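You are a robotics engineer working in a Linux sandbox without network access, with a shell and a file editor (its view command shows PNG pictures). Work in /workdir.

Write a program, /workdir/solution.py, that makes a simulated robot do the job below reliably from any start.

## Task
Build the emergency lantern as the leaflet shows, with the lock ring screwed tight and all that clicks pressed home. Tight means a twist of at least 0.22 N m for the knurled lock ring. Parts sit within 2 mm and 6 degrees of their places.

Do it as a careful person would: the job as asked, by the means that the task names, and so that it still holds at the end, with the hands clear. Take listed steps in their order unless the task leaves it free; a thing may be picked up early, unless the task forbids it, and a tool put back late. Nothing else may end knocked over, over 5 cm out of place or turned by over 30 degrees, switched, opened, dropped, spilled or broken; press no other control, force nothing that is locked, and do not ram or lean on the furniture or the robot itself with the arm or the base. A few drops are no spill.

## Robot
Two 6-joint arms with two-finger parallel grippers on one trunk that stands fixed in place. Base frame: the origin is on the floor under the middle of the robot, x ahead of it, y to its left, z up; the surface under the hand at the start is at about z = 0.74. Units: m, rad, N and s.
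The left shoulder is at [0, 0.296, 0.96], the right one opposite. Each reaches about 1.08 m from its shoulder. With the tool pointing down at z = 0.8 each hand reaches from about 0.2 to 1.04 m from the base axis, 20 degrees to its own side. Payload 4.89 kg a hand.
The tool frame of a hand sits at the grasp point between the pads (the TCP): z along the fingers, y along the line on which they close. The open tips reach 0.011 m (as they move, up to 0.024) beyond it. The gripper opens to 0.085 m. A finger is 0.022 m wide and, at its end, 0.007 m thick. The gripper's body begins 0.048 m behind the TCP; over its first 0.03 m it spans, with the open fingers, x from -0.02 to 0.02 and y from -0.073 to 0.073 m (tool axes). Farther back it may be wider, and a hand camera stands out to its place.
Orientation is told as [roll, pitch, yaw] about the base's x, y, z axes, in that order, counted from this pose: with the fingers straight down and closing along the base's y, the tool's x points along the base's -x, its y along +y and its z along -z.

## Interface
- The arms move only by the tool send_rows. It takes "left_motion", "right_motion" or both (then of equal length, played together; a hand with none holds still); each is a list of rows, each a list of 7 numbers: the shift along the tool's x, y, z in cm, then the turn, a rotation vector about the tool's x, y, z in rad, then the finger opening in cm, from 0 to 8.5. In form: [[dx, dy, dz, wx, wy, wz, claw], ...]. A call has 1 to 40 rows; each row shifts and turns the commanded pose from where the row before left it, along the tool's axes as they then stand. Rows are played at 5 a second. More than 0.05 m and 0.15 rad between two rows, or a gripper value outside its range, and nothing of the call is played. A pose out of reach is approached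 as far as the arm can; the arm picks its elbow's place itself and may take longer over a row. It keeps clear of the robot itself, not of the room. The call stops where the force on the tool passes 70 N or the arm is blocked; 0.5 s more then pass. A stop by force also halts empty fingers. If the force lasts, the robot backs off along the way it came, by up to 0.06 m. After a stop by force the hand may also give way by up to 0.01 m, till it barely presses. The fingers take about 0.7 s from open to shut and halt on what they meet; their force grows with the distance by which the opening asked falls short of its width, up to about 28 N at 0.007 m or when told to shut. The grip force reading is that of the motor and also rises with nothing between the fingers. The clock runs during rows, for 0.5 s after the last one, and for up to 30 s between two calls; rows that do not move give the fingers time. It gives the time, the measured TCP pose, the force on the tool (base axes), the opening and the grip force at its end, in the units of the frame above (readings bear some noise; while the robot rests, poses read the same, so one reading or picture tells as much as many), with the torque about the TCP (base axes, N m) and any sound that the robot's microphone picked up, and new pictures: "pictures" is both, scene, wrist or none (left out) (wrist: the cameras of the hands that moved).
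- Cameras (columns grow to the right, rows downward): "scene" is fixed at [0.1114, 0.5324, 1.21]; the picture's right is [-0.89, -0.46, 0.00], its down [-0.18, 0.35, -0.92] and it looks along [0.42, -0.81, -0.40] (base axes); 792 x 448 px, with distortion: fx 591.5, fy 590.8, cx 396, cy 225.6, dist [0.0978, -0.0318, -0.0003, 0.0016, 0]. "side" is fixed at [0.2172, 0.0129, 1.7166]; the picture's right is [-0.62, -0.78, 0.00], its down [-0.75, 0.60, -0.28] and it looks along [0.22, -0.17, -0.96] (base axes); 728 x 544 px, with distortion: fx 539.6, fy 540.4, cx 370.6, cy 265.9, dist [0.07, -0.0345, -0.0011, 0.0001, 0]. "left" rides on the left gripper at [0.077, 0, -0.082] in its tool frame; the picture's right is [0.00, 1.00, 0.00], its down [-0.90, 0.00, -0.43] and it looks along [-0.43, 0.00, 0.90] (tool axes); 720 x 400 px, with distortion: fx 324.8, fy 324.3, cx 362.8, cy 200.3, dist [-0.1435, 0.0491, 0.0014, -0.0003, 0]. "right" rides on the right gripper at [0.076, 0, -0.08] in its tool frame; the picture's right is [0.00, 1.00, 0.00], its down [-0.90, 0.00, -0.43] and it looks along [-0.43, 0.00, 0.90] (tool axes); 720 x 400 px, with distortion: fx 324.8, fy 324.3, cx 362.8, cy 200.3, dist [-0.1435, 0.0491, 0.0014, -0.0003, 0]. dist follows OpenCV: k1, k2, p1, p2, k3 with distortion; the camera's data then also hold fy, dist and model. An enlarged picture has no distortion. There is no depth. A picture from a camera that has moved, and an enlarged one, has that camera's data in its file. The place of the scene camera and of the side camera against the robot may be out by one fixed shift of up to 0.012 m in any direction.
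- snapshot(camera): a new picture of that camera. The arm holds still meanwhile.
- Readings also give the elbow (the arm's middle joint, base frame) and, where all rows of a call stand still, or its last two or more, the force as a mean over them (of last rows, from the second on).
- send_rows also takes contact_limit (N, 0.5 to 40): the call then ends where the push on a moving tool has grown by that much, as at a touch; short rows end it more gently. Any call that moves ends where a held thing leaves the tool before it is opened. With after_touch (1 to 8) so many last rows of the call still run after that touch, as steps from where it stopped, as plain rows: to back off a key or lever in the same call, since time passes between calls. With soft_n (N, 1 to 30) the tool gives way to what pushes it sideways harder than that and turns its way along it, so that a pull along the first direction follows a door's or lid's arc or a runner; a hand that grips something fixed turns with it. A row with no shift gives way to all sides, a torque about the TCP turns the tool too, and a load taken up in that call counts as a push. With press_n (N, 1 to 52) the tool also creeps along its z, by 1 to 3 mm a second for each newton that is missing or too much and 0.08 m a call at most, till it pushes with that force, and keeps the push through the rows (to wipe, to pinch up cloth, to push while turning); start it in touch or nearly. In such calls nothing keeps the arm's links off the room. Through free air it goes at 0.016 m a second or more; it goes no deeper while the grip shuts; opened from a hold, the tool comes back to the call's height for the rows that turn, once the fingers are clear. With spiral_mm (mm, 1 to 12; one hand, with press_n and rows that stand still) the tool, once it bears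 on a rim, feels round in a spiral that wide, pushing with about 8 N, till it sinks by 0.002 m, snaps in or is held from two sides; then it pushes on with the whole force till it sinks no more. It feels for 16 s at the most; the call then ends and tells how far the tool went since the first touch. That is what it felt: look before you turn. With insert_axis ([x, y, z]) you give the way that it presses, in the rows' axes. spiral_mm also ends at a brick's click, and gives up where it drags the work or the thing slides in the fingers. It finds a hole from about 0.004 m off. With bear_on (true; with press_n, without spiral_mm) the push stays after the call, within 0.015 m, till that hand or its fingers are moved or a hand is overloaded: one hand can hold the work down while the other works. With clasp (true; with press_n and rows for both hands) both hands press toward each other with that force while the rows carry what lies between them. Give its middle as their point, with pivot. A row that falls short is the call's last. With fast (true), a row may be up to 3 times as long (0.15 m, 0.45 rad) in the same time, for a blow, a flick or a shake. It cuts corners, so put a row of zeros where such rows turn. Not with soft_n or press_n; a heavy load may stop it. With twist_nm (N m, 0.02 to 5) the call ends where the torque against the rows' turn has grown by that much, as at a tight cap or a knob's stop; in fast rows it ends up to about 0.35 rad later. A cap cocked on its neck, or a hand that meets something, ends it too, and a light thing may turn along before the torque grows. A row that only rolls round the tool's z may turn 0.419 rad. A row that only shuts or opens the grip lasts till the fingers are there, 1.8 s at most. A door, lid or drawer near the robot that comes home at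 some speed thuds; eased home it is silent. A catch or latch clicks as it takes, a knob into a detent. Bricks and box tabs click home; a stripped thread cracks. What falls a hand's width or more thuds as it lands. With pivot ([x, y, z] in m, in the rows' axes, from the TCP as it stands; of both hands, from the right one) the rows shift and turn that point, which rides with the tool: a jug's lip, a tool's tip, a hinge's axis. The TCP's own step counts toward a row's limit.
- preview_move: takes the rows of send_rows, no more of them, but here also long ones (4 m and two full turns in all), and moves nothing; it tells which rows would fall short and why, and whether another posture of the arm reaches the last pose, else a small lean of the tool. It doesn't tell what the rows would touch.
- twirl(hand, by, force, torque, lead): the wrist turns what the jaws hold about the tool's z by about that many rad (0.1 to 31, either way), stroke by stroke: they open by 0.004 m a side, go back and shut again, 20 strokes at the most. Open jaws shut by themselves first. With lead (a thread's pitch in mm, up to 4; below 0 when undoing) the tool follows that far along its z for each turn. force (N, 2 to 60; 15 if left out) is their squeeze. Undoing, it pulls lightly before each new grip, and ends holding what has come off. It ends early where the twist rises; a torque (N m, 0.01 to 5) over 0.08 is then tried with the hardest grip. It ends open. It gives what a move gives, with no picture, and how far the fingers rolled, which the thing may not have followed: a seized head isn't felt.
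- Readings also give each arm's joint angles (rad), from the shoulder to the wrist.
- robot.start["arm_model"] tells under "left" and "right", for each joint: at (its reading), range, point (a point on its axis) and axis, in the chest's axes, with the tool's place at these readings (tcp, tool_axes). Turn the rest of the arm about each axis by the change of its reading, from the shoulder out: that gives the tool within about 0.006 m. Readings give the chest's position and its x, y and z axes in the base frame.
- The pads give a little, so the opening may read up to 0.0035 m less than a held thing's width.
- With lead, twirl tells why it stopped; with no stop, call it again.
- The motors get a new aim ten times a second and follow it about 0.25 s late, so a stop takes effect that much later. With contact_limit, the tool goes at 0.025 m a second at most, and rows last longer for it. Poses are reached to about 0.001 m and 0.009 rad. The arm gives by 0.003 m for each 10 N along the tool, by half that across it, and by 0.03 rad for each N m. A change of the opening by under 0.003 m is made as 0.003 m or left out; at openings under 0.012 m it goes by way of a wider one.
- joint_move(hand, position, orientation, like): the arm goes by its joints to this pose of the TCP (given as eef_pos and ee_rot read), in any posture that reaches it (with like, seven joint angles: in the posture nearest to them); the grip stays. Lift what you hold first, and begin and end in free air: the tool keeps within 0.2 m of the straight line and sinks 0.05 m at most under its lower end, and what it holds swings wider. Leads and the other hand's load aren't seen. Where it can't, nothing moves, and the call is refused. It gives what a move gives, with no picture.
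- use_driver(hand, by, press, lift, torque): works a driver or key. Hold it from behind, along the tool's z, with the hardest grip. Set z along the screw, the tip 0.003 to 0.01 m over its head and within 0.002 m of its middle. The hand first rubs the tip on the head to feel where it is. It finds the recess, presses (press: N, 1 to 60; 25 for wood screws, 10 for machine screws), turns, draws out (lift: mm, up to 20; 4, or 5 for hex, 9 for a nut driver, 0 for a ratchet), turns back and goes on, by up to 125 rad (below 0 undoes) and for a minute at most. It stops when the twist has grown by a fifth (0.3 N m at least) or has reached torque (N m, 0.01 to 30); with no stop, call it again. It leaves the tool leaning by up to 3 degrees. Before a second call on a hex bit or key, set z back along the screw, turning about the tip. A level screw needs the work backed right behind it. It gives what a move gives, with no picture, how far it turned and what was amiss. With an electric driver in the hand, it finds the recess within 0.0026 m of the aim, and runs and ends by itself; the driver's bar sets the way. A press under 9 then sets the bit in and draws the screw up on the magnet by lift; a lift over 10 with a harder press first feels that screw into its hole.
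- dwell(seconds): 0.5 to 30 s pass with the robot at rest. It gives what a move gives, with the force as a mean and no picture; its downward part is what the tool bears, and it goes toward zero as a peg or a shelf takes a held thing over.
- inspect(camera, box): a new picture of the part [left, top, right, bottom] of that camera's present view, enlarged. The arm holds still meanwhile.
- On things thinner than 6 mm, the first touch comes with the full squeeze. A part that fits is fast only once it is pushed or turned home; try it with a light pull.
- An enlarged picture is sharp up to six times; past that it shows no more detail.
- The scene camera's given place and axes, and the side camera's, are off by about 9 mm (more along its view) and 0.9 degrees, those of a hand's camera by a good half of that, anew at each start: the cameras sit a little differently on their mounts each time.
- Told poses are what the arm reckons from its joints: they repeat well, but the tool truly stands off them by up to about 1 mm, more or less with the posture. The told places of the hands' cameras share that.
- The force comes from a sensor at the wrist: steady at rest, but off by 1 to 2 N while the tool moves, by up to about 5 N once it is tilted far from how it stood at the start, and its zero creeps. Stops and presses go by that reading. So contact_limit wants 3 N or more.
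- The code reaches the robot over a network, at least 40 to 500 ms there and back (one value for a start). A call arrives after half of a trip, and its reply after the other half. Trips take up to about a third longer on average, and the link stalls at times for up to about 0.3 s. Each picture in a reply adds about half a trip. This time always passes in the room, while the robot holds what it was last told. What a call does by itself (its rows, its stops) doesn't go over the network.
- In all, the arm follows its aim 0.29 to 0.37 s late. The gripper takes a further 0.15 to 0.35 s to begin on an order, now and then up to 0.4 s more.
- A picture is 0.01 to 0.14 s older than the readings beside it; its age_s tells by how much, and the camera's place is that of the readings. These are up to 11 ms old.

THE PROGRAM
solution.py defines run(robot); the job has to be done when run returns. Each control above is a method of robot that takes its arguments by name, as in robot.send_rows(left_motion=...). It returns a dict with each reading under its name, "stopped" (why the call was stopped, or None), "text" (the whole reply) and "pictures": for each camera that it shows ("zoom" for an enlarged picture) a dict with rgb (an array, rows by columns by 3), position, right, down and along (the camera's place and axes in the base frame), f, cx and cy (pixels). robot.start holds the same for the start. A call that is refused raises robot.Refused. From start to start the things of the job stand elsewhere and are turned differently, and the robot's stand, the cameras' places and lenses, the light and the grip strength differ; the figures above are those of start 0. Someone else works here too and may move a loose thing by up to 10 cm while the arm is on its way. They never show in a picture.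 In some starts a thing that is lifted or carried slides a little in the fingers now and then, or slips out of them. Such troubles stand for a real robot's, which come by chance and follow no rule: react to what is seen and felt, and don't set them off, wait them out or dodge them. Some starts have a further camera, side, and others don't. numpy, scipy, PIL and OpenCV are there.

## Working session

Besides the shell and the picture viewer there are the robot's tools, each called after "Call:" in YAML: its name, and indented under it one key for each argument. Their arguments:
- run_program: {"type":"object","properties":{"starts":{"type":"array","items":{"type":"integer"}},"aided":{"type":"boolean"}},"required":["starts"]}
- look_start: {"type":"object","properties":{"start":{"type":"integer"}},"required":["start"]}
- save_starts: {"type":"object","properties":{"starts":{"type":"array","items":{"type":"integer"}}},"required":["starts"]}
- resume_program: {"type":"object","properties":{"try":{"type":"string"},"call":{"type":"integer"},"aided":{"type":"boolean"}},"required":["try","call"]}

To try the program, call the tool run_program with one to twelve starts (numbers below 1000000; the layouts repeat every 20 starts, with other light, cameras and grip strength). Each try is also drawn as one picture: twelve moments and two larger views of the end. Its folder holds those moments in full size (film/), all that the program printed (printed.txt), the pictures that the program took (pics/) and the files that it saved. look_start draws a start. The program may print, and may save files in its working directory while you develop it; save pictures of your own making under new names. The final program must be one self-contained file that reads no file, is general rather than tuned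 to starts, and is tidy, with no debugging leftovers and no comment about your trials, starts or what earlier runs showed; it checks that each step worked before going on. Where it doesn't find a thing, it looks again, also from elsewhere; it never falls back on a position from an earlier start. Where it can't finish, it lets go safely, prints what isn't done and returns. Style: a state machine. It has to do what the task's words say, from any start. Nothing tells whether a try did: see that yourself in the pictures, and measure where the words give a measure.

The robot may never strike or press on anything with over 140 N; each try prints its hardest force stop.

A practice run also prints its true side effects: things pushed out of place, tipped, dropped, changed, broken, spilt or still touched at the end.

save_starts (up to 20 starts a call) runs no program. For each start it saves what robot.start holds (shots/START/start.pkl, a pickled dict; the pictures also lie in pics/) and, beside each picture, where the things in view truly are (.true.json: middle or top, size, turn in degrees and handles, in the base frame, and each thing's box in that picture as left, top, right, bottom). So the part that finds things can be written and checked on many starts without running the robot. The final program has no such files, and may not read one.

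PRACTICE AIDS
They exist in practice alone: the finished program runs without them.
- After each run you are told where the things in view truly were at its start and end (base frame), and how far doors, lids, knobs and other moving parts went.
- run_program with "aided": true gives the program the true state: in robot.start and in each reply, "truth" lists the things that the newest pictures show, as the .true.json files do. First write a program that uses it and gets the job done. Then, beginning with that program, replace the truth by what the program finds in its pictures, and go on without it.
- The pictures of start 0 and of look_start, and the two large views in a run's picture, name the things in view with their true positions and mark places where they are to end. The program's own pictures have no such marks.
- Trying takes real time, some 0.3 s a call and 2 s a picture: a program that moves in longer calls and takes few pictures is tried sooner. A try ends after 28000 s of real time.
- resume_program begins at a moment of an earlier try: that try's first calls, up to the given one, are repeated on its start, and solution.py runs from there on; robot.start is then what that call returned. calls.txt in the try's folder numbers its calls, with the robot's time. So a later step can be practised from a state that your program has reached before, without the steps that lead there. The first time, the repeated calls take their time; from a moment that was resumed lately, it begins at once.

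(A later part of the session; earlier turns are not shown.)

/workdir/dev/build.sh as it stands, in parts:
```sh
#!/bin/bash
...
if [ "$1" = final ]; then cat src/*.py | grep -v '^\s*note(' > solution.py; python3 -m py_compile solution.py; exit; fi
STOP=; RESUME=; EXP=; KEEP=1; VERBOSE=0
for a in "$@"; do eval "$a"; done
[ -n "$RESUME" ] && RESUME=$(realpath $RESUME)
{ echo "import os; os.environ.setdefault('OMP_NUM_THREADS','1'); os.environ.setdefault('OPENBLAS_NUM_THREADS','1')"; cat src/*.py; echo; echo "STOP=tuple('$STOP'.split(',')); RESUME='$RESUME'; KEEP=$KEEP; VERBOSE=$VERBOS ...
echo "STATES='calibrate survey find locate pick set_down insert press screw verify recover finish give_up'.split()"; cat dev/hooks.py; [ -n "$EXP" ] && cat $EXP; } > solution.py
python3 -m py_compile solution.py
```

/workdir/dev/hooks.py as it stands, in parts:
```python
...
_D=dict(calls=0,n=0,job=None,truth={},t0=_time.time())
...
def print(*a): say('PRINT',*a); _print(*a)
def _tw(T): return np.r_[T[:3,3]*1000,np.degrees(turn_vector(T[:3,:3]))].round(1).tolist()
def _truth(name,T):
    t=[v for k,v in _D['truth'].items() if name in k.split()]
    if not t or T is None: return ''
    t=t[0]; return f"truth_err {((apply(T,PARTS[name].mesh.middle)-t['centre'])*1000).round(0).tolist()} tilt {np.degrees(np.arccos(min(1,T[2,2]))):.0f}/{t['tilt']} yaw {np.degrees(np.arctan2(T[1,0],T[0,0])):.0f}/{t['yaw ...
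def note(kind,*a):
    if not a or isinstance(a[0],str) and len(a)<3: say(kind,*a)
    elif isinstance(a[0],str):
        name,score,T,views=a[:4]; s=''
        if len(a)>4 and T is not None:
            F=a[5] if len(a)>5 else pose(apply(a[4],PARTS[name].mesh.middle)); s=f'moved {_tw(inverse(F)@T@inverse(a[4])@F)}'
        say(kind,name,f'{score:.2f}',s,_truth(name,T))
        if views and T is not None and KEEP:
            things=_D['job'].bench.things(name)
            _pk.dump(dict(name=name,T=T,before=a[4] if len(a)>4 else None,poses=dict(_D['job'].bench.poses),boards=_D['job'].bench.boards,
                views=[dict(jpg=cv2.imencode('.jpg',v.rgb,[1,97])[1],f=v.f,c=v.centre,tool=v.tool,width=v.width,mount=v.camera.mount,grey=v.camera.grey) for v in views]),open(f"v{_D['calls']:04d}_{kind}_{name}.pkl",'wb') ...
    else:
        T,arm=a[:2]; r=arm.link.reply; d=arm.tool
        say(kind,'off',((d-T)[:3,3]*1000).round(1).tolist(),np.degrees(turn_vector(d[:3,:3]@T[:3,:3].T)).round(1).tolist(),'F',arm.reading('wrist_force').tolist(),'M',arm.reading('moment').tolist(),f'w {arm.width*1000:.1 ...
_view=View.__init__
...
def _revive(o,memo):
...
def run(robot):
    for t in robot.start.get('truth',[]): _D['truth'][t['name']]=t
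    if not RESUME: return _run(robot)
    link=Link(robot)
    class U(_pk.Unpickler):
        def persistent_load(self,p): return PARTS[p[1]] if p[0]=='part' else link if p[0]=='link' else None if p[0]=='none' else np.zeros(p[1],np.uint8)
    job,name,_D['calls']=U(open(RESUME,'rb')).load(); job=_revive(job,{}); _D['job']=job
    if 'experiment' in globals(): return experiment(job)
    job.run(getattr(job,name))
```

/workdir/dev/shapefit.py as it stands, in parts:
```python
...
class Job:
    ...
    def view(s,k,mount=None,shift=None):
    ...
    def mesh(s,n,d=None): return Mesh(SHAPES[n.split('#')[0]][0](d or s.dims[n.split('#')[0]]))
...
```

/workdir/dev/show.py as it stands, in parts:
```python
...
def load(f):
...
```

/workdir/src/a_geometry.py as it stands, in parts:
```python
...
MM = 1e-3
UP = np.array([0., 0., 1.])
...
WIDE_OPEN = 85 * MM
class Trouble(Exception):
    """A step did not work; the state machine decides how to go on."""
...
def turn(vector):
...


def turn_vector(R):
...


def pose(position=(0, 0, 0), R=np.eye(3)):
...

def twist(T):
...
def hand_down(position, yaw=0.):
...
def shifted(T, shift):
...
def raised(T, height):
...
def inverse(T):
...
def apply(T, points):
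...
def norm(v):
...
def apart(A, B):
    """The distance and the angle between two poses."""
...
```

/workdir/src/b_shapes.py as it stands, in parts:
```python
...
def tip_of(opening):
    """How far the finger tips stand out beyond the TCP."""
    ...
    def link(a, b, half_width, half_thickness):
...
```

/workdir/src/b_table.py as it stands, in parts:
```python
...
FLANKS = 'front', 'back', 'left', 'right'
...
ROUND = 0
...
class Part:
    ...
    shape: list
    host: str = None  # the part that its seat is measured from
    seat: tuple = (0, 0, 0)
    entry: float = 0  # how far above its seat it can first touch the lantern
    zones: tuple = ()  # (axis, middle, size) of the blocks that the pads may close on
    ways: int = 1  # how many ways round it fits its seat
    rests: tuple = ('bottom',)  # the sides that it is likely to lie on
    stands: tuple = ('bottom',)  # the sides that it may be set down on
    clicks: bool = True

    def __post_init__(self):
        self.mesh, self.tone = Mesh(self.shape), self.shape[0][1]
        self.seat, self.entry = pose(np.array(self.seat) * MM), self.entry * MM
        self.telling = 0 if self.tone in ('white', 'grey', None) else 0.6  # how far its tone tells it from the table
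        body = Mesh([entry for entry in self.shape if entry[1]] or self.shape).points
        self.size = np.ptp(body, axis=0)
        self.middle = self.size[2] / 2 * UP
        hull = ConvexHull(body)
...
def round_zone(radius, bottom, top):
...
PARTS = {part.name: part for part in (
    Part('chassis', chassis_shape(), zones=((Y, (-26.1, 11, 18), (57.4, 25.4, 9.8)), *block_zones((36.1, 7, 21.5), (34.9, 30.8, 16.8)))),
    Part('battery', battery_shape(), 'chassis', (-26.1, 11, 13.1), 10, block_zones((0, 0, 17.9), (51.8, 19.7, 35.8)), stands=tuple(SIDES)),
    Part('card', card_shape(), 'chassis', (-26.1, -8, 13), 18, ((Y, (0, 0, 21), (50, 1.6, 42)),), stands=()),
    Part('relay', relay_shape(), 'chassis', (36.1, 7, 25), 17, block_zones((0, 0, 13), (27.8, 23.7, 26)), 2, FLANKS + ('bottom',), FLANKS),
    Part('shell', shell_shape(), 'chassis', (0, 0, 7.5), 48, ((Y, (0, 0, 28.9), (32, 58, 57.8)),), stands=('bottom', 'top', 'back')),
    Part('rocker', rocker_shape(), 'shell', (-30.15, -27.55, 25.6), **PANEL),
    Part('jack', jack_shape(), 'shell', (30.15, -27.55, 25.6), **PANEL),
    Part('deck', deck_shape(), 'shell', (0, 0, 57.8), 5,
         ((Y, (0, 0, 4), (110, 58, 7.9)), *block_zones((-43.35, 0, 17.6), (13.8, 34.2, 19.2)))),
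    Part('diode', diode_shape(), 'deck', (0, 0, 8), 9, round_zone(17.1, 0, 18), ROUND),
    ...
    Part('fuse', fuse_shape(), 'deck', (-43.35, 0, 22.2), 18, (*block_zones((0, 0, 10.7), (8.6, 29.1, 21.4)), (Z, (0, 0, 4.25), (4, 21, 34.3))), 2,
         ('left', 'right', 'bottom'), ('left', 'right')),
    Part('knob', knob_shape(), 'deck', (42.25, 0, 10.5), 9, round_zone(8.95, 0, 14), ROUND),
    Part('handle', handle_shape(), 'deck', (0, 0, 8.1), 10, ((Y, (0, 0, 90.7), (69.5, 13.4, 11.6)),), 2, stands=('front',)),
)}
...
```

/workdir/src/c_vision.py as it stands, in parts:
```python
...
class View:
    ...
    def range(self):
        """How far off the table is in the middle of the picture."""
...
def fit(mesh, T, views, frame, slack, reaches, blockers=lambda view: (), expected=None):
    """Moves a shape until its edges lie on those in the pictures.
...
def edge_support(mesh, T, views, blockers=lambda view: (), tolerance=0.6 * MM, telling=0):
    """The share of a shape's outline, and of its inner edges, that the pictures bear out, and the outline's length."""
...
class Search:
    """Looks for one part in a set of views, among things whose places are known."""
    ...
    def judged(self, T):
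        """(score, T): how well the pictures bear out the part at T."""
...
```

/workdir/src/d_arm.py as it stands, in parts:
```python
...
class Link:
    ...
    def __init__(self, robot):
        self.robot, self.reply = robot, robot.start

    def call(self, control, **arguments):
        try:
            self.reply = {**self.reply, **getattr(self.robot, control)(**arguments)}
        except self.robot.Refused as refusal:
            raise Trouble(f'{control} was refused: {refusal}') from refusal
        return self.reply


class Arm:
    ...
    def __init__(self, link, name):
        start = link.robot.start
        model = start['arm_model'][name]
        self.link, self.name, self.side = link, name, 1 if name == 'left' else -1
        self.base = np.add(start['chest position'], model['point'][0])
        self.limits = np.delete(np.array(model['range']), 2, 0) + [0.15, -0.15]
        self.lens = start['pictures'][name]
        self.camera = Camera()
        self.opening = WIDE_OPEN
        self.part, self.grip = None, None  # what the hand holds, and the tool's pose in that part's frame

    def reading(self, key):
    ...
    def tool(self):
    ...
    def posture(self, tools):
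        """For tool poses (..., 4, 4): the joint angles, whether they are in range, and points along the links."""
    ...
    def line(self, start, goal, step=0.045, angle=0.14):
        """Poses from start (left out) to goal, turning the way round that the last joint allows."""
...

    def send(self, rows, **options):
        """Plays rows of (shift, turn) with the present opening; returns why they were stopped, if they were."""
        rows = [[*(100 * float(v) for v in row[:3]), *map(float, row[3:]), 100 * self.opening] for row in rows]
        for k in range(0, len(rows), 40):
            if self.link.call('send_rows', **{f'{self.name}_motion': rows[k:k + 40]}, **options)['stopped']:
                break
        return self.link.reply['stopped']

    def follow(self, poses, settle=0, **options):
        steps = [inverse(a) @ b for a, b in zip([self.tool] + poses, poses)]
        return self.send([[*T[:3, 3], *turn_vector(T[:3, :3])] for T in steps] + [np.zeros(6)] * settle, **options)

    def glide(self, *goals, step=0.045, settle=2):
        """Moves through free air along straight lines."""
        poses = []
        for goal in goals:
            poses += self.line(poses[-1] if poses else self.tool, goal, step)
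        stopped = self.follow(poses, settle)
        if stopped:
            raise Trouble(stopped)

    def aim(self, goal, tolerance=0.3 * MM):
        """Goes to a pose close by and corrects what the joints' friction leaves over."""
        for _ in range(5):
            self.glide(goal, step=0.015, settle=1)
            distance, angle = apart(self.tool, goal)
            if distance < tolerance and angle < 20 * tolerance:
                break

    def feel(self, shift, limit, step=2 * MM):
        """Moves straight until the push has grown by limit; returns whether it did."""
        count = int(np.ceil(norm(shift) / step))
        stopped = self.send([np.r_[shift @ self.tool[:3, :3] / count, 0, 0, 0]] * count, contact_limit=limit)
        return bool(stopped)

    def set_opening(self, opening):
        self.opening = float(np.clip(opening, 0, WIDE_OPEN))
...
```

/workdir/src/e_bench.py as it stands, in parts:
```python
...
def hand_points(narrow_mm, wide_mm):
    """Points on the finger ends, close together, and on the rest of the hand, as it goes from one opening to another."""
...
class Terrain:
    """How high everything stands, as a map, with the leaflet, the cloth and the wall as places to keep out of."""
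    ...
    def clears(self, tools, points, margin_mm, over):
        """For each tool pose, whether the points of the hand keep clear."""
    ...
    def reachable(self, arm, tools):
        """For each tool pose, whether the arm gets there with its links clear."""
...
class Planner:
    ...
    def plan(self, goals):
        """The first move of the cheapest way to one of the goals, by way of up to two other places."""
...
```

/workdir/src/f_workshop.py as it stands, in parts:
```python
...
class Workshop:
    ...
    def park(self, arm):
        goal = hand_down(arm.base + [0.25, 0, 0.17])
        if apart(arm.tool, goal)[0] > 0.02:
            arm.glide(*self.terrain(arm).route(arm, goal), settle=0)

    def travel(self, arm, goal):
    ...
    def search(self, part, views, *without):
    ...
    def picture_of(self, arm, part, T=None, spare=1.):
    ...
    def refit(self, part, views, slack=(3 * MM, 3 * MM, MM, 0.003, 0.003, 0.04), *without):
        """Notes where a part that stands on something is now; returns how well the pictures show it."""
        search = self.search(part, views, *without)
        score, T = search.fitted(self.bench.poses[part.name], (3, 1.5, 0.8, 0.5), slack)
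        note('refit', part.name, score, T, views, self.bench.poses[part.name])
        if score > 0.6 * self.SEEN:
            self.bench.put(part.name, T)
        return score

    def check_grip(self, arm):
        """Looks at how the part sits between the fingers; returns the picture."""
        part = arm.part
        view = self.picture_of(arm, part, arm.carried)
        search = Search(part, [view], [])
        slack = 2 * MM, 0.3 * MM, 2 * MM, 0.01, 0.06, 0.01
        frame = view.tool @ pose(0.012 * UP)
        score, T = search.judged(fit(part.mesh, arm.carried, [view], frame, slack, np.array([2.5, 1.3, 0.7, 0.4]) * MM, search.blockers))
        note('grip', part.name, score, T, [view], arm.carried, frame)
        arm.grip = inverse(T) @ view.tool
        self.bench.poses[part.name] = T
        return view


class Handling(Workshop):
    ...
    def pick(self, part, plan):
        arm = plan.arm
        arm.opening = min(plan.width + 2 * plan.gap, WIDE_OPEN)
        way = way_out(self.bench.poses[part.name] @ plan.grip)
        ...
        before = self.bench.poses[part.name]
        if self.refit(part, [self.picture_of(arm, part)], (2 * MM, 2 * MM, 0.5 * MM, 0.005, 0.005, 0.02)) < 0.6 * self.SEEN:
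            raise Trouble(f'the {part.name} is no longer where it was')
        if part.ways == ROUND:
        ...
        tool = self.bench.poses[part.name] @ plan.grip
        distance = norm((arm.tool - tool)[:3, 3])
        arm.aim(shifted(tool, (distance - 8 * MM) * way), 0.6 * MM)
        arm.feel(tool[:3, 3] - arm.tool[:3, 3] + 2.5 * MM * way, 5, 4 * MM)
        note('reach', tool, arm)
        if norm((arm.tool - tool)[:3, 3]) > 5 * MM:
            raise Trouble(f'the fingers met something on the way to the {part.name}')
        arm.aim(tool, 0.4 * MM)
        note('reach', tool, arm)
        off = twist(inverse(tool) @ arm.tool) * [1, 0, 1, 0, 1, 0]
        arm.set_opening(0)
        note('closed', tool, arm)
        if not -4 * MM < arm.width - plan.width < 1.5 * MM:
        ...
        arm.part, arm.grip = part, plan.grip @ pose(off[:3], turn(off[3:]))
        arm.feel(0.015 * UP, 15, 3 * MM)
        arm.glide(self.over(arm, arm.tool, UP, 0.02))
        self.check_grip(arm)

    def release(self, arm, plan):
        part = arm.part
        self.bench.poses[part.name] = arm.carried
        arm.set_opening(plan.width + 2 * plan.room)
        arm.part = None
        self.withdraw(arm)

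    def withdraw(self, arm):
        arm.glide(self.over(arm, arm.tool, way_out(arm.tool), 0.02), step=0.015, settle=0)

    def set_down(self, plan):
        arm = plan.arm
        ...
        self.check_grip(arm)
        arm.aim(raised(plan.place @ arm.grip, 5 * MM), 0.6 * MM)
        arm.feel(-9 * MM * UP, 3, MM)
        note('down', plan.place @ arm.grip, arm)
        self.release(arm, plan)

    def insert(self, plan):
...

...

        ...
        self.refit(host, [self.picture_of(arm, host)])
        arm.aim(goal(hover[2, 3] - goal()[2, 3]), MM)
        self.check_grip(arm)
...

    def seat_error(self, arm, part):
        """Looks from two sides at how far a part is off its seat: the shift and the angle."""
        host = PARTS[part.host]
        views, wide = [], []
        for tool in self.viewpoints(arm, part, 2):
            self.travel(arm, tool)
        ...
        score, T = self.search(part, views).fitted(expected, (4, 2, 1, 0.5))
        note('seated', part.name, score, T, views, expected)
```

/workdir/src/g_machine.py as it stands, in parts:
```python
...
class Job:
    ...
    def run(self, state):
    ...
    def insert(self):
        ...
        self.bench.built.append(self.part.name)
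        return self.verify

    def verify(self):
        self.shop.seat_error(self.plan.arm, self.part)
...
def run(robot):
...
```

View /tmp/a.png

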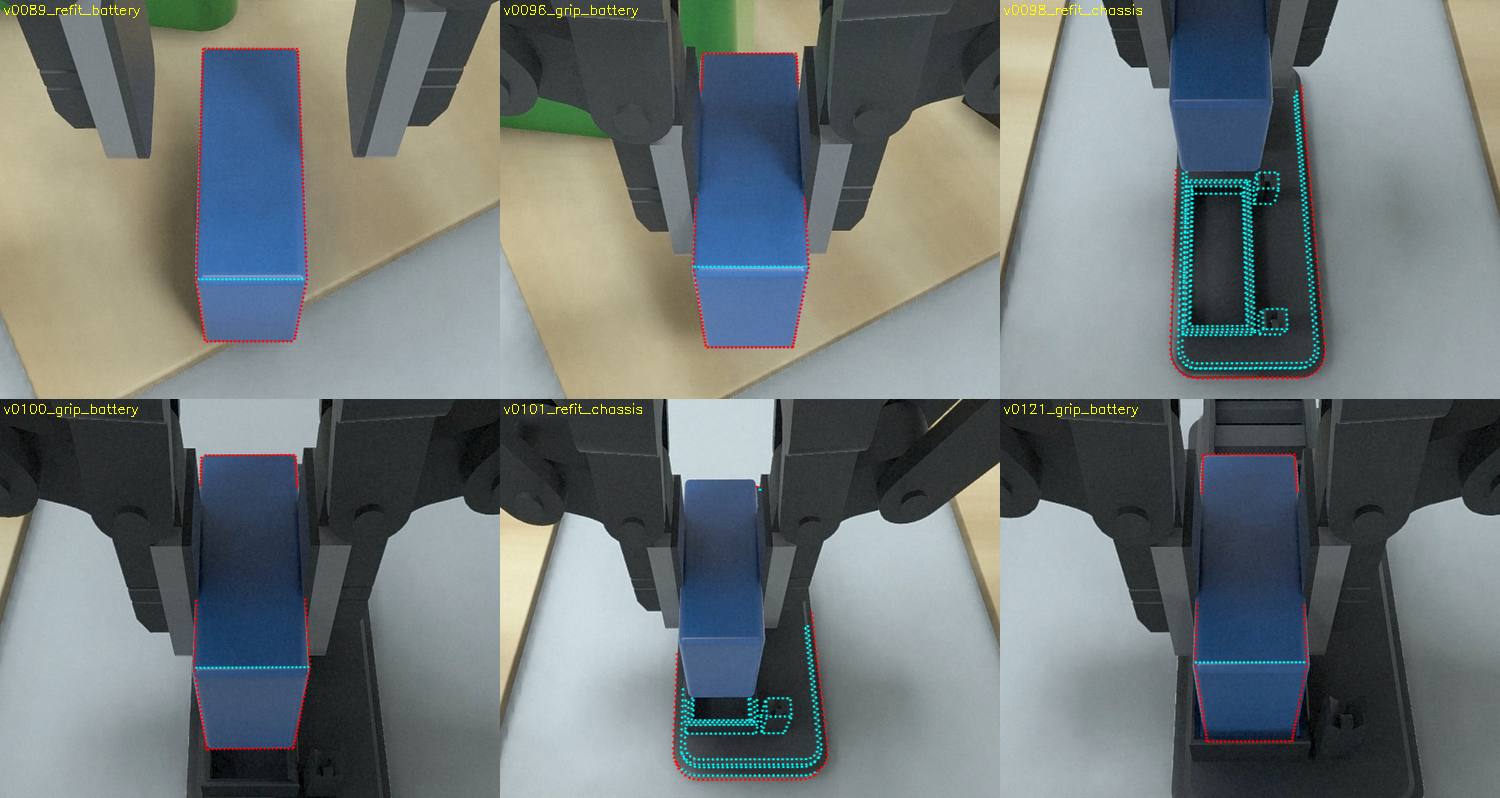

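```bash
cd /workdir && python3 - <<'EOF'
p='src/d_arm.py'; s=open(p).read()
s=s.replace('''        self.opening = WIDE_OPEN
''','''        self.opening, self.aimed = WIDE_OPEN, self.tool
''',1)
i=s.index('    def send(self'); j=s.index('    def feel(')
s=s[:i]+'''    def send(self, rows, **options):
        """Plays rows of (shift, turn) with the present opening; returns why they were stopped, if they were."""
        for row in rows:
            self.aimed = self.aimed @ pose(row[:3], turn(row[3:]))
        rows = [[*(100 * float(v) for v in row[:3]), *map(float, row[3:]), 100 * self.opening] for row in rows]
        for k in range(0, len(rows), 40):
            if self.link.call('send_rows', **{f'{self.name}_motion': rows[k:k + 40]}, **options)['stopped']:
                break
        # The arm lands within a step of its resolution from the aim; only a larger miss is taken in full.
        miss = twist(inverse(self.aimed) @ self.tool)
        miss *= np.repeat([1 if norm(part) > step else 0.25 for part, step in ((miss[:3], MM), (miss[3:], 0.009))], 3)
        self.aimed = self.aimed @ pose(miss[:3], turn(miss[3:]))
        return self.link.reply['stopped']

    def follow(self, poses, **options):
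        steps = [twist(inverse(a) @ b) for a, b in zip([self.aimed] + poses, poses)]
        return self.send(steps + [np.zeros(6)] * 2, **options)

    def glide(self, *goals, step=0.045):
        """Moves through free air along straight lines."""
        poses = []
        for goal in goals:
            poses += self.line(poses[-1] if poses else self.aimed, goal, step)
        stopped = self.follow(poses)
        if stopped:
            raise Trouble(stopped)

    def aim(self, goal):
        """Goes slowly to a pose close by, and makes up for a miss."""
        for _ in range(3):
            self.glide(goal, step=0.015)
            distance, angle = apart(self.tool, goal)
            if distance < 0.75 * MM and angle < 0.008:
                break

'''+s[j:]
s=s.replace('''    def feel(self, shift, limit, step=2 * MM):
        """Moves straight until the push has grown by limit; returns whether it did."""
        count = int(np.ceil(norm(shift) / step))
        stopped = self.send([np.r_[shift @ self.tool[:3, :3] / count, 0, 0, 0]] * count, contact_limit=limit)
        return bool(stopped)
''','''    def feel(self, goal, limit, step=2 * MM):
        """Moves straight toward a pose until the push has grown by limit; returns whether it did."""
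        return bool(self.follow(self.line(self.aimed, goal, step), contact_limit=limit))
''')
open(p,'w').write(s)

p='src/f_workshop.py'; s=open(p).read()
s=s.replace(", settle=0)",")")
s=s.replace("(2 * MM, 2 * MM, 0.5 * MM, 0.005, 0.005, 0.02)","(2 * MM, 2 * MM, 0.03 * MM, 0.001, 0.001, 0.01)")
s=s.replace('''        distance = norm((arm.tool - tool)[:3, 3])
        arm.aim(shifted(tool, (distance - 8 * MM) * way), 0.6 * MM)
        arm.feel(tool[:3, 3] - arm.tool[:3, 3] + 2.5 * MM * way, 5, 4 * MM)
        note('reach', tool, arm)
        if norm((arm.tool - tool)[:3, 3]) > 5 * MM:
            raise Trouble(f'the fingers met something on the way to the {part.name}')
        arm.aim(tool, 0.4 * MM)
        note('reach', tool, arm)
        off = twist(inverse(tool) @ arm.tool) * [1, 0, 1, 0, 1, 0]
        arm.set_opening(0)
''','''        arm.aim(shifted(tool, (norm((arm.tool - tool)[:3, 3]) - 8 * MM) * way))
        arm.feel(tool, 5, 4 * MM)
        note('reach', tool, arm)
        if norm((arm.tool - tool)[:3, 3]) > 3 * MM:
            raise Trouble(f'the fingers met something on the way to the {part.name}')
        off = twist(inverse(tool) @ arm.tool) * [1, 0, 1, 0, 1, 0]
        arm.set_opening(0)
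''')
s=s.replace("arm.feel(0.015 * UP, 15, 3 * MM)","arm.feel(raised(arm.aimed, 0.015), 15, 3 * MM)")
s=s.replace('''        arm.aim(raised(plan.place @ arm.grip, 5 * MM), 0.6 * MM)
        arm.feel(-9 * MM * UP, 3, MM)
''','''        arm.aim(raised(plan.place @ arm.grip, 5 * MM))
        arm.feel(raised(plan.place @ arm.grip, -4 * MM), 3, MM)
''')
i=s.index("        arm.aim(goal(hover[2, 3]"); j=s.index("        self.release(arm, plan)\n        self.bench.poses")
s=s[:i]+'''        self.check_grip(arm)
        arm.aim(goal(hover[2, 3] - goal()[2, 3]))
        arm.aim(goal(part.entry + 4 * MM))
        note('aim', goal(), arm)
        self.check_grip(arm)
        for limit in (5, 12, 20, 32):
            arm.feel(goal(-limit / 2.5 * MM - 3 * MM), limit, 1.5 * MM)
            note('push', goal(), arm, limit)
            if abs(arm.tool[2, 2]) < 0.9 and limit > 10 or (arm.tool - goal())[2, 3] > 0.7 * part.entry and limit > 10: break
        self.picture_of(arm, part, arm.carried)
'''+s[j:]
i=s.index("        search = Search(part, [view], [])"); j=s.index("        arm.grip = inverse(T)")
s=s[:i]+'''        search, frame = self.search(part, [view]), view.tool @ pose(0.012 * UP)
        firm, slid = (search.judged(fit(part.mesh, arm.carried, [view], frame, slack, np.array(reaches) * MM, search.blockers)) for slack, reaches in (
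            ((0.12 * MM, 0.15 * MM, 0.08 * MM, 0.002, 0.003, 0.002), (1, 0.6, 0.4)), ((2 * MM, 0.3 * MM, 2 * MM, 0.01, 0.06, 0.01), (2.5, 1.3, 0.7, 0.4))))
        note('grip', part.name, *firm, [view], arm.carried, frame)
        note('slid', part.name, *slid, [], arm.carried, frame)
        score, T = slid if slid[0] > firm[0] + 0.1 else firm
'''+s[j:]
open(p,'w').write(s)
p='dev/hooks.py'; s=open(p).read()
s=s.replace("job=_revive(job,{}); _D['job']=job","job=_revive(job,{}); _D['job']=job\n    for a in job.shop.arms: a.__dict__.setdefault('aimed',a.tool)")
s=s.replace('''def _tw(T): return np.r_[T[:3,3]*1000,np.degrees(turn_vector(T[:3,:3]))].round(1).tolist()''','''def _f(v,n=1): return '['+' '.join(f'{x:.{n}f}'.replace('-0.0','0').replace('0.0','0') if abs(x)<.05 else f'{x:.{n}f}' for x in v)+']'
def _tw(T): return _f(np.r_[T[:3,3]*1000,np.degrees(turn_vector(T[:3,:3]))])''')
s=s.replace('''f"truth_err {((apply(T,PARTS[name].mesh.middle)-t['centre'])*1000).round(0).tolist()} tilt''','''f"terr {_f((apply(T,PARTS[name].mesh.middle)-t['centre'])*1000,0)} tilt''')
s=s.replace('''((d-T)[:3,3]*1000).round(1).tolist(),np.degrees(turn_vector(d[:3,:3]@T[:3,:3].T)).round(1).tolist(),'F',arm.reading('wrist_force').tolist(),'M',arm.reading('moment').tolist(),f'w {arm.width*1000:.1f}',(r['stopped'] or '')[:60]''','''_f((d-T)[:3,3]*1000),_f(np.degrees(turn_vector(d[:3,:3]@T[:3,:3].T))),'F',_f(arm.reading('wrist_force'),0),f'w {arm.width*1000:.1f}',('TOUCH' if 'as was asked' in (r['stopped'] or '') else (r['stopped'] or '')[:120])''')
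open(p,'w').write(s)
EOF
dev/build.sh RESUME=runs/011_start1/s0129_locate.pkl STOP=locate,deck VERBOSE=1
```

```text
(no output)
```

Call:
resume_program:
  try: "011_start1"
  call: 129
  aided: true

```text
start 1: the program ran to its end; ended at 621 s after 178 calls; force stops 0; side effects: none; picture: runs/014_start1/film.png
truly, at the start (base frame, m): lantern chassis middle [0.609, -0.173, 0.755], turned 168.0 degrees; blue battery block middle [0.689, 0.165, 0.764], turned -122.0 degrees; red driver card middle [0.59, 0.032, 0.767], turned -94.0 degrees; rocker switch panel middle [0.56, 0.098, 0.762], turned -135.0 degrees; charging jack panel middle [0.576, 0.152, 0.762], turned -79.0 degrees; finned diode block middle [0.481, -0.293, 0.759], turned -135.0 degrees; lamp reflector middle [0.553, -0.287, 0.755], turned 41.0 degrees; white diffuser dome middle [0.57, -0.349, 0.773], turned -90.0 degrees; lantern relay middle [0.459, 0.027, 0.756], turned -28.0 degrees; slotted lantern shell middle [0.695, 0.047, 0.775], turned 140.0 degrees; lantern deck middle [0.66, -0.357, 0.762], turned -90.0 degrees; knurled lock ring middle [0.623, -0.479, 0.751], turned 70.0 degrees; orange dimmer knob middle [0.554, -0.408, 0.753], turned 179.0 degrees; yellow lantern fuse middle [0.548, -0.518, 0.744], turned 130.0 degrees; lantern handle middle [0.725, -0.357, 0.794], turned -90.0 degrees; lantern lamp parts board middle [0.605, -0.357, 0.75], turned -90.0 degrees
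truly, at the end (base frame, m): lantern chassis middle [0.535, -0.131, 0.755], turned 0.0 degrees; blue battery block middle [0.51, -0.12, 0.771], turned -1.0 degrees; red driver card middle [0.51, -0.141, 0.774], turned 0.0 degrees; rocker switch panel middle [0.505, -0.158, 0.79], turned 0.0 degrees; charging jack panel middle [0.565, -0.157, 0.79], turned 0.0 degrees; finned diode block middle [0.481, -0.293, 0.759], turned -135.0 degrees; lamp reflector middle [0.553, -0.287, 0.755], turned 41.0 degrees; white diffuser dome middle [0.57, -0.349, 0.773], turned -90.0 degrees; lantern relay middle [0.572, -0.124, 0.778], turned 0.0 degrees; slotted lantern shell middle [0.535, -0.131, 0.777], turned 0.0 degrees; lantern deck middle [0.66, -0.357, 0.762], turned -90.0 degrees; knurled lock ring middle [0.623, -0.479, 0.751], turned 70.0 degrees; orange dimmer knob middle [0.554, -0.408, 0.753], turned 179.0 degrees; yellow lantern fuse middle [0.548, -0.518, 0.744], turned 130.0 degrees; lantern handle middle [0.725, -0.357, 0.794], turned -90.0 degrees; lantern lamp parts board middle [0.605, -0.357, 0.75], turned -90.0 degrees
```

```bash
cd /workdir && cat runs/014*/log.txt
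```

```text
[129] == locate card clock 240 real 0 cpu 0 
[136] locate card 0.89  terr [0 0 1] tilt 2/2 yaw -94/-94.0
[136] == pick card clock 262 real 15 cpu 3 left cost 1.5 w 2 gap 7/4 tilt 15/15 final True grip [ 4.   0.  63.5]
[138] refit card 0.82 moved [-0.2 -0.4 0 0 0 -0.1] terr [0 0 1] tilt 2/2 yaw -94/-94.0
[140] reach off [0 -0.2 -0.1] [0.2 -0.2 0] F [-0 -0 0] w 16.1 
[141] closed off [0.1 -0.2 -0.1] [0.2 -0.1 0] F [-0 0 0] w 1.6 
[144] grip card 0.22 moved [0 -0.1 0 0 0 0] terr [0 0 1] tilt 2/2 yaw -94/-94.0
[144] slid card 0.22 moved [0.2 -0.1 -0.2 0 -0.2 0.1] terr [0 0 1] tilt 2/2 yaw -94/-94.0
[144] == insert card clock 278 real 28 cpu 3 
[146] refit chassis 0.48 moved [0.2 0.1 0.5 0.1 0.1 -0.3] terr [0 1 1] tilt 0/0 yaw -0/0.0
[147] grip card 0.25 moved [0 0.1 0 -0.1 -0.1 -0.1] terr [1 1 1] tilt 0/0 yaw -0/0.0
[147] slid card 0.23 moved [0.2 -0.2 -0.2 -0.5 -0.2 -0.3] terr [1 1 1] tilt 0/0 yaw -0/0.0
[151] aim off [0.4 0.6 21.9] [-0.2 0.1 0.2] F [0 -0 1] w 1.6 
[152] grip card 0.29 moved [0 -0.2 0 -0.2 0 -0.1] terr [0 0 1] tilt 0/0 yaw -0/0.0
[152] slid card 0.22 moved [0.4 -0.2 -0.7 -0.3 0.1 -0.4] terr [0 1 2] tilt 0/0 yaw 0/0.0
[153] push off [0.4 -0.3 0.2] [0.1 0.1 -0.2] F [0 -0 2] w 1.6 TOUCH 5
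[154] push off [0.4 -0.7 0.2] [0.1 0.1 -0.2] F [0 -0 2] w 1.6 TOUCH 12
[155] push off [-0.3 -0.4 0.1] [-0.1 -0.1 -0.1] F [-0 -0 2] w 1.6 TOUCH 20
[156] push off [0.1 -0.8 0.1] [-0.3 -0.1 -0.1] F [0 0 3] w 1.6 TOUCH 32
[159] == verify card clock 305 real 58 cpu 4 
[165] refit chassis 0.57 moved [-0.4 0.2 0 0 -0.1 0.3] terr [-0 1 1] tilt 0/0 yaw -0/0.0
[165] seated card 0.88 moved [0.3 -0.3 0.3 1.0 -0.1 -0.5] terr [-0 1 1] tilt 1/1 yaw -1/-1.0
[165] == locate relay clock 315 real 65 cpu 4 
[172] locate relay 0.75  terr [0 1 1] tilt 95/95 yaw -28/-28.0
[172] == pick relay clock 336 real 78 cpu 8 right cost 2.8 w 28 gap 7/4 tilt 51/45 final True grip [ 0.  18.8 31.8]
[174] refit relay 0.73 moved [-0.2 -0.1 0 0 0 -0.1] terr [0 1 1] tilt 95/95 yaw -28/-28.0
[178] reach off [-0.4 0 0] [-0.3 -0.3 -0.3] F [2 1 -2] w 41.6 
[179] closed off [-0.4 -0.1 0.1] [-0.3 -0.3 -0.3] F [2 1 -2] w 28.1 
[182] grip relay 0.47 moved [0 0 0 0 -0.4 0] terr [0 1 1] tilt 96/95 yaw -28/-28.0
[182] slid relay 0.47 moved [0 0 0.2 0 -0.6 0.1] terr [0 1 1] tilt 96/95 yaw -28/-28.0
[182] == insert relay clock 359 real 89 cpu 8 
[184] refit chassis 0.19 moved [0 -1.0 0.2 0 0 -1.2] terr [-0 0 2] tilt 0/0 yaw -1/0.0
[185] grip relay 0.33 moved [-0.2 0 -0.1 0 0.2 0.1] terr [0 1 -0] tilt 0/0 yaw -0/0.0
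[185] slid relay 0.34 moved [0.3 -0.1 -0.7 0.2 0.3 0.5] terr [1 1 0] tilt 1/0 yaw -0/0.0
[187] aim off [-0.1 -0.4 21.2] [0.1 0 0.2] F [1 -0 1] w 28.1 
[188] grip relay 0.26 moved [-0.1 0.1 0 -0.1 0 0] terr [1 1 -0] tilt 0/0 yaw -0/0.0
[188] slid relay 0.28 moved [1.7 0.2 -2.2 -0.4 -0.3 -0.3] terr [0 1 3] tilt 1/0 yaw -0/0.0
[189] push off [-0.1 0.1 6.9] [0.1 0 0] F [1 1 -2] w 28.1 TOUCH 5
[190] push off [0 0.4 4.6] [-0.3 -0.1 0] F [2 0 0] w 28.1 TOUCH 12
[193] == verify relay clock 377 real 108 cpu 9 
[199] refit chassis 0.65 moved [-0.3 -0.9 -0.4 0 0 -0.2] terr [-1 0 1] tilt 0/0 yaw -0/0.0
[199] seated relay 0.25 moved [0.8 -0.1 -2.3 -1.8 -4.0 -0.6] terr [0 -1 -8] tilt 4/0 yaw -1/0.0
[199] == locate shell clock 389 real 119 cpu 9 
[205] locate shell 0.83  terr [1 -0 1] tilt 0/0 yaw 140/140.0
[205] == pick shell clock 409 real 138 cpu 12 right cost 0.1 w 58 gap 7/7 tilt 0/0 final True grip [ 0.   0.  41.8]
[207] refit shell 0.78 moved [0.1 -0.2 0 0 0 0.1] terr [1 -0 1] tilt 0/0 yaw 140/140.0
[211] reach off [-0.8 0.1 -0.1] [0 -0.1 0.1] F [0 0 1] w 72.8 
[212] closed off [-0.8 0.1 0.2] [0 -0.1 0.1] F [0 -0 1] w 58.0 
[215] grip shell 0.63 moved [-0.2 -0.1 -0.1 0 0.3 -0.1] terr [1 0 1] tilt 0/0 yaw 140/140.0
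[215] slid shell 0.68 moved [-0.4 -0.1 -0.8 -0.1 0.1 -0.1] terr [0 0 2] tilt 0/0 yaw 140/140.0
[215] == insert shell clock 428 real 154 cpu 13 
[217] refit chassis 0.51 moved [-0.2 -0.1 0.4 0 0.1 0] terr [-1 0 1] tilt 0/0 yaw -0/0.0
[218] grip shell 0.74 moved [-0.1 0 0 0 0.1 0] terr [0 0 1] tilt 0/0 yaw -0/0.0
[218] slid shell 0.78 moved [-0.1 0 -0.6 -0.2 -0.2 0.1] terr [0 -0 2] tilt 0/0 yaw -0/0.0
[222] aim off [-0.5 -0.2 51.6] [-0.1 0 0] F [0 -0 0] w 58.0 
[223] grip shell 0.76 moved [0 0 0 -0.1 0.1 0] terr [-0 0 1] tilt 0/0 yaw -0/0.0
[223] slid shell 0.77 moved [0 0 -0.4 -0.3 0 0] terr [-0 0 1] tilt 0/0 yaw -0/0.0
[224] push off [0.2 -0.3 2.2] [-0.1 0.1 0] F [0 0 2] w 58.0 TOUCH 5
[225] push off [0.4 -0.2 2.2] [-0.1 0.1 0] F [0 -0 2] w 58.0 TOUCH 12
[226]    >> heard: snap
[226] push off [0.3 0.1 1.0] [-0.2 0.1 0] F [2 -0 -1] w 58.0 TOUCH 20
[227] push off [0.3 0.1 1.0] [-0.2 0.1 0] F [-0 0 1] w 58.0 TOUCH 32
[230] == verify shell clock 460 real 190 cpu 13 
[236] refit chassis 0.23 moved [0.8 0.2 -0.5 -0.1 0 0.1] terr [1 -0 1] tilt 0/0 yaw -0/0.0
[236] seated shell 0.82 moved [0.2 0.2 0.2 -0.4 -0.1 0] terr [0 -1 0] tilt 0/0 yaw -0/0.0
[236] == locate rocker clock 473 real 201 cpu 14 
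[243] locate rocker 0.86  terr [-0 1 1] tilt 0/0 yaw -135/-135.0
[243] == pick rocker clock 490 real 219 cpu 17 left cost 0.6 w 7 gap 7/4 tilt 0/0 final True grip [ 0.  -0.  51.2]
[245] refit rocker 0.73 moved [-0.1 -0.2 0 0 0 -0.3] terr [-0 1 1] tilt 0/0 yaw -135/-135.0
[248] reach off [-0.1 -0.2 0.2] [0.2 0.3 0.1] F [0 0 0] w 20.8 
[249] closed off [-0.2 -0.2 0.3] [0.2 0.3 0.1] F [0 0 0] w 7.3 
[252] grip rocker 0.62 moved [-0.1 0 0 -0.2 -0.1 0] terr [-0 1 1] tilt 0/1 yaw -135/-135.0
[252] slid rocker 0.62 moved [0.2 -0.2 -0.7 -0.7 0.1 0.1] terr [0 1 1] tilt 0/1 yaw -135/-135.0
[252] == insert rocker clock 507 real 234 cpu 18 
[254] refit shell 0.69 moved [0.3 1.0 0 -0.1 0 0] terr [1 0 0] tilt 0/0 yaw -0/0.0
[255] grip rocker 0.52 moved [0 0 0 -0.2 0 0] terr [1 0 1] tilt 0/1 yaw -1/0.0
[255] slid rocker 0.48 moved [0.3 -0.1 -0.5 -0.6 -0.4 -0.1] terr [1 0 1] tilt 1/1 yaw -1/0.0
[257] aim off [-0.2 0 33.9] [-0.1 0.1 0.1] F [0 0 0] w 7.3 
[258] grip rocker 0.38 moved [0 -0.1 0 -0.1 0 0] terr [1 0 1] tilt 0/1 yaw -0/0.0
[258] slid rocker 0.34 moved [0 -0.1 0 -0.1 -0.4 0.1] terr [1 0 1] tilt 0/1 yaw -0/0.0
[259] push off [0.5 -0.4 28.7] [0 0.1 0.1] F [1 0 -0] w 7.3 TOUCH 5
[260] push off [0.6 -0.3 1.4] [0 0.1 0.1] F [0 1 2] w 7.3 TOUCH 12
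[261] push off [0.1 -0.3 1.3] [-0.2 -0.2 0] F [1 1 3] w 7.3 TOUCH 20
[262] push off [0.1 -2.6 0.9] [-0.2 -0.3 -0.1] F [0 2 3] w 7.3 TOUCH 32
[265] == verify rocker clock 534 real 265 cpu 18 
[271] refit shell 0.70 moved [0.2 -0.3 0.8 -0.2 0 0.2] terr [1 1 1] tilt 0/0 yaw -0/0.0
[271] seated rocker 0.63 moved [-0.2 -0.1 0.6 0.2 -0.1 0.2] terr [0 1 1] tilt 0/0 yaw -0/0.0
[271] == locate jack clock 544 real 274 cpu 19 
[278] locate jack 0.77  terr [1 1 1] tilt 0/0 yaw -79/-79.0
[278] == pick jack clock 566 real 293 cpu 22 left cost 0.6 w 7 gap 7/4 tilt 0/0 final True grip [-0.  -0.  48.5]
[280] refit jack 0.73 moved [-0.1 -0.2 0 0 0 -0.7] terr [1 1 1] tilt 0/0 yaw -79/-79.0
[282] reach off [0.1 0.7 -0.3] [-0.2 0 -0.2] F [0 -0 1] w 20.8 
[283] closed off [0.1 0.7 -0.2] [-0.2 0 -0.2] F [0 -0 1] w 7.3 
[286] grip jack 0.55 moved [0.1 -0.1 0 0.2 0 0] terr [-0 1 1] tilt 0/0 yaw -80/-80.0
[286] slid jack 0.54 moved [0.3 0 -0.3 0.5 0 0] terr [-0 1 1] tilt 0/0 yaw -80/-80.0
[286] == insert jack clock 582 real 305 cpu 22 
[288] refit shell 0.71 moved [-0.3 0 -0.8 0 0 -0.2] terr [0 1 0] tilt 0/0 yaw -0/0.0
[289] grip jack 0.56 moved [0 0.1 0 0.1 0 0] terr [0 0 1] tilt 0/0 yaw -0/0.0
[289] slid jack 0.56 moved [0.1 0.1 -0.2 0.4 0 0.3] terr [-0 0 1] tilt 0/0 yaw -0/0.0
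[293] aim off [0.2 -0.3 33.4] [0.1 0.1 -0.2] F [-0 0 0] w 7.3 
[294] grip jack 0.41 moved [0 0 0 0.1 0 0] terr [1 0 1] tilt 0/0 yaw -1/-1.0
[294] slid jack 0.41 moved [0.1 0 -0.1 0.3 0 0.1] terr [0 0 1] tilt 0/0 yaw -1/-1.0
[295] push off [0.6 -0.1 1.3] [0 0.1 -0.2] F [-0 -0 1] w 7.3 TOUCH 5
[296] push off [0.7 -0.2 1.2] [0.1 0.1 -0.2] F [-0 0 2] w 7.3 TOUCH 12
[297] push off [0.7 -0.3 1.2] [0.1 0.1 -0.2] F [-1 1 3] w 7.3 TOUCH 20
[298] push off [0 -1.1 1.4] [-0.2 -0.2 0.2] F [-2 2 5] w 7.3 TOUCH 32
[301] == verify jack clock 611 real 339 cpu 23 
[307] refit shell 0.67 moved [0 0.1 0.4 -0.1 -0.1 0] terr [0 1 1] tilt 0/0 yaw -0/0.0
[307] seated jack 0.57 moved [-0.1 0 0.5 0.2 -0.1 0.1] terr [0 1 1] tilt 0/0 yaw -0/0.0
[307] == locate deck clock 621 real 349 cpu 23 
```

```bash
cd /workdir/runs/014_start1; python3 ../../dev/show.py /tmp/a.png v0165_seated* v0199_seated* v0271_seated* v0307_seated* sc=.75 cols=4 raw=1 g=.6; python3 - <<'EOF'
import pickle,json
t=json.load(open('/workdir/shots/0/pics/000_side.true.json'))
for e in (t if isinstance(t,list) else t['things'])[:3]: print(e)
EOF
```

```text
{'name': 'lantern chassis', 'centre': [0.57, -0.201, 0.755], 'size': [0.138, 0.058, 0.031], 'yaw': -88.0, 'tilt': 0, 'foot_top_z': [0.74, 0.771], 'box': [309, 176, 380, 238]}
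{'name': 'blue battery block', 'centre': [0.595, 0.147, 0.763], 'size': [0.052, 0.02, 0.036], 'yaw': -125.0, 'tilt': 12, 'foot_top_z': [0.74, 0.786], 'box': [163, 299, 200, 315]}
{'name': 'red driver card', 'centre': [0.513, -0.017, 0.767], 'size': [0.05, 0.006, 0.042], 'yaw': -93.0, 'tilt': 2, 'foot_top_z': [0.746, 0.788], 'box': [269, 273, 295, 293]}
```

View /tmp/a.png

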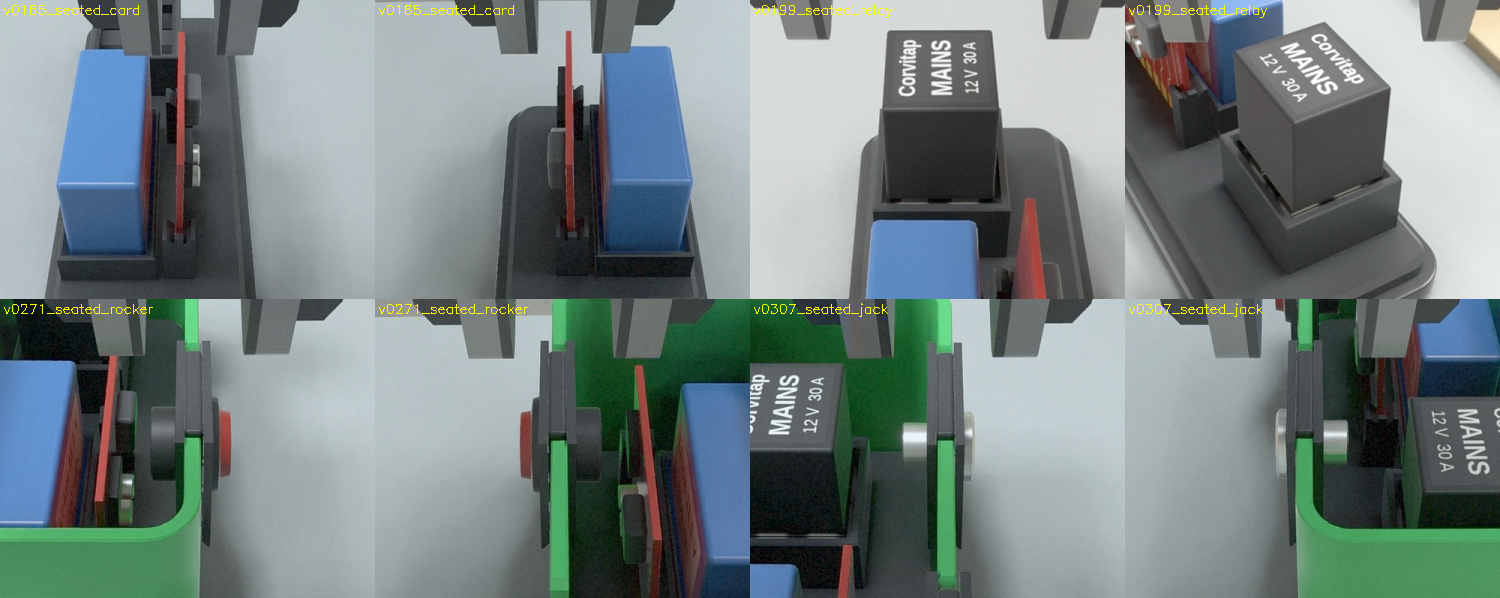

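```bash
cd /workdir && head -2 runs/014_start1/calls.txt; tail -1 runs/014_start1/calls.txt; python3 - <<'EOF'
p='src/b_table.py'; s=open(p).read()
s=s.replace("    clicks: bool = True\n","    press: tuple = None  # for a part that clicks: the height of the face to press on, and the opening that suits it\n")
s=s.replace("FLANKS + ('bottom',), FLANKS),","FLANKS + ('bottom',), FLANKS, (26, 0)),")
s=s.replace("stands=('bottom', 'top', 'back')),","stands=('bottom', 'top', 'back'), press=(57.8, 48)),")
s=s.replace("(13.8, 34.2, 19.2)))),","(13.8, 34.2, 19.2))), press=(16, 36)),")
s=s.replace("('left', 'right', 'bottom'), ('left', 'right')),","('left', 'right', 'bottom'), ('left', 'right'), (21.4, 0)),")
s=s.replace("round_zone(8.95, 0, 14), ROUND),","round_zone(8.95, 0, 14), ROUND, press=(15, 0)),")
s=s.replace("2, stands=('front',)),","2, stands=('front',), press=(96.5, 0)),")
s=s.replace("-27.55, 25.6)","-27.55, 26)")
open(p,'w').write(s)
p='src/d_arm.py'; s=open(p).read()
s=s.replace("        self.robot, self.reply = robot, robot.start\n","        self.robot, self.reply, self.clicks = robot, robot.start, 0\n")
s=s.replace('''from refusal
        return''','''from refusal
        self.clicks += sum(line.startswith('heard') and ('snap' in line or 'click' in line) for line in self.reply['text'].splitlines())
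        return''')
open(p,'w').write(s)
p='src/f_workshop.py'; s=open(p).read()
i=s.index("        for limit in (5, 12, 20, 32):"); j=s.index("        self.picture_of(arm, part, arm.carried)\n        self.release")
s=s[:i]+'''        for limit in (5, 12):
            arm.feel(goal(-limit / 2.5 * MM - 3 * MM), limit, 1.5 * MM)
            note('push', goal(), arm, limit)
'''+s[j:]
s=s.replace('''    def seat_error(''','''    def press(self, part):
        """Presses a part home with the finger tips; returns how far it then stands over its seat."""
        height, opening = np.array(part.press) * MM
        seat = self.bench.seat(part)
        yaws = np.arange(4) * np.pi / 2 if opening == 0 else (0, np.pi)
        tools = np.array([seat @ hand_down((height + tip_of(opening)) * UP, yaw) for yaw in yaws])
        terrain = Terrain(self.bench, part.name)
        fingers, body = hand_points(round(opening / MM), round(opening / MM))
        free = terrain.clears(raised(tools, MM), fingers, 2, 0) & terrain.clears(tools, body, 4, MM)
        options = [(abs(arm.posture(tool)[0][5]) + 5 * apart(arm.tool, tool)[0], arm, tool) for arm in self.arms for tool in tools[free]
                   if terrain.reachable(arm, np.array([tool, raised(tool, 0.05)])).all()]
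        if not options:
            raise Trouble(f'no hand gets at the {part.name} to press it')
        _, arm, tool = min(options, key=first)
        arm.opening = opening
        self.travel(arm, raised(tool, 0.03))
        arm.aim(raised(tool, 0.015))
        for limit in (4, 10, 16, 24, 33):
            arm.feel(raised(tool, -0.015), limit, 1.5 * MM)
            note('press', tool, arm, limit)
        proud = arm.tool[2, 3] - tool[2, 3]
        self.withdraw(arm)
        return proud

    def seat_error(''')
s=s.replace('''        note('refit', part.name, score, T, views, self.bench.poses[part.name])
''','''        note('refit', part.name, score, T, views, self.bench.poses[part.name])
        score = edge_support(part.mesh, T, views, search.blockers)[0]
        note('outline', round(score, 2))
''')
s=s.replace('''        note('seated', part.name, score, T, views, expected)
''','''        note('seated', part.name, score, T, views, expected)
''').replace('''        views, wide = [], []
''','''        views, wide, arm.opening = [], [], WIDE_OPEN
''')
open(p,'w').write(s)
p='src/g_machine.py'; s=open(p).read()
s=s.replace('''        return self.verify

''','''        return self.press if self.part.press else self.verify

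    def press(self):
        self.shop.press(self.part)
        return self.verify

''',1)
open(p,'w').write(s)
p='dev/hooks.py'; s=open(p).read()
s=s.replace('''    job.run(getattr(job,name))''','''    job.run(getattr(job,STATE or name))''')
open(p,'w').write(s)
p='dev/build.sh'; s=open(p).read()
s=s.replace("STOP=; RESUME=;","STOP=; STATE=; RESUME=;").replace("RESUME='$RESUME';","RESUME='$RESUME'; STATE='$STATE';")
open(p,'w').write(s)
EOF
dev/build.sh RESUME=runs/014_start1/s0193_verify.pkl STATE=press STOP=locate,fuse
```

```text
1 2.4 s send_rows
2 2.5 s inspect
307 621.1 s inspect
```

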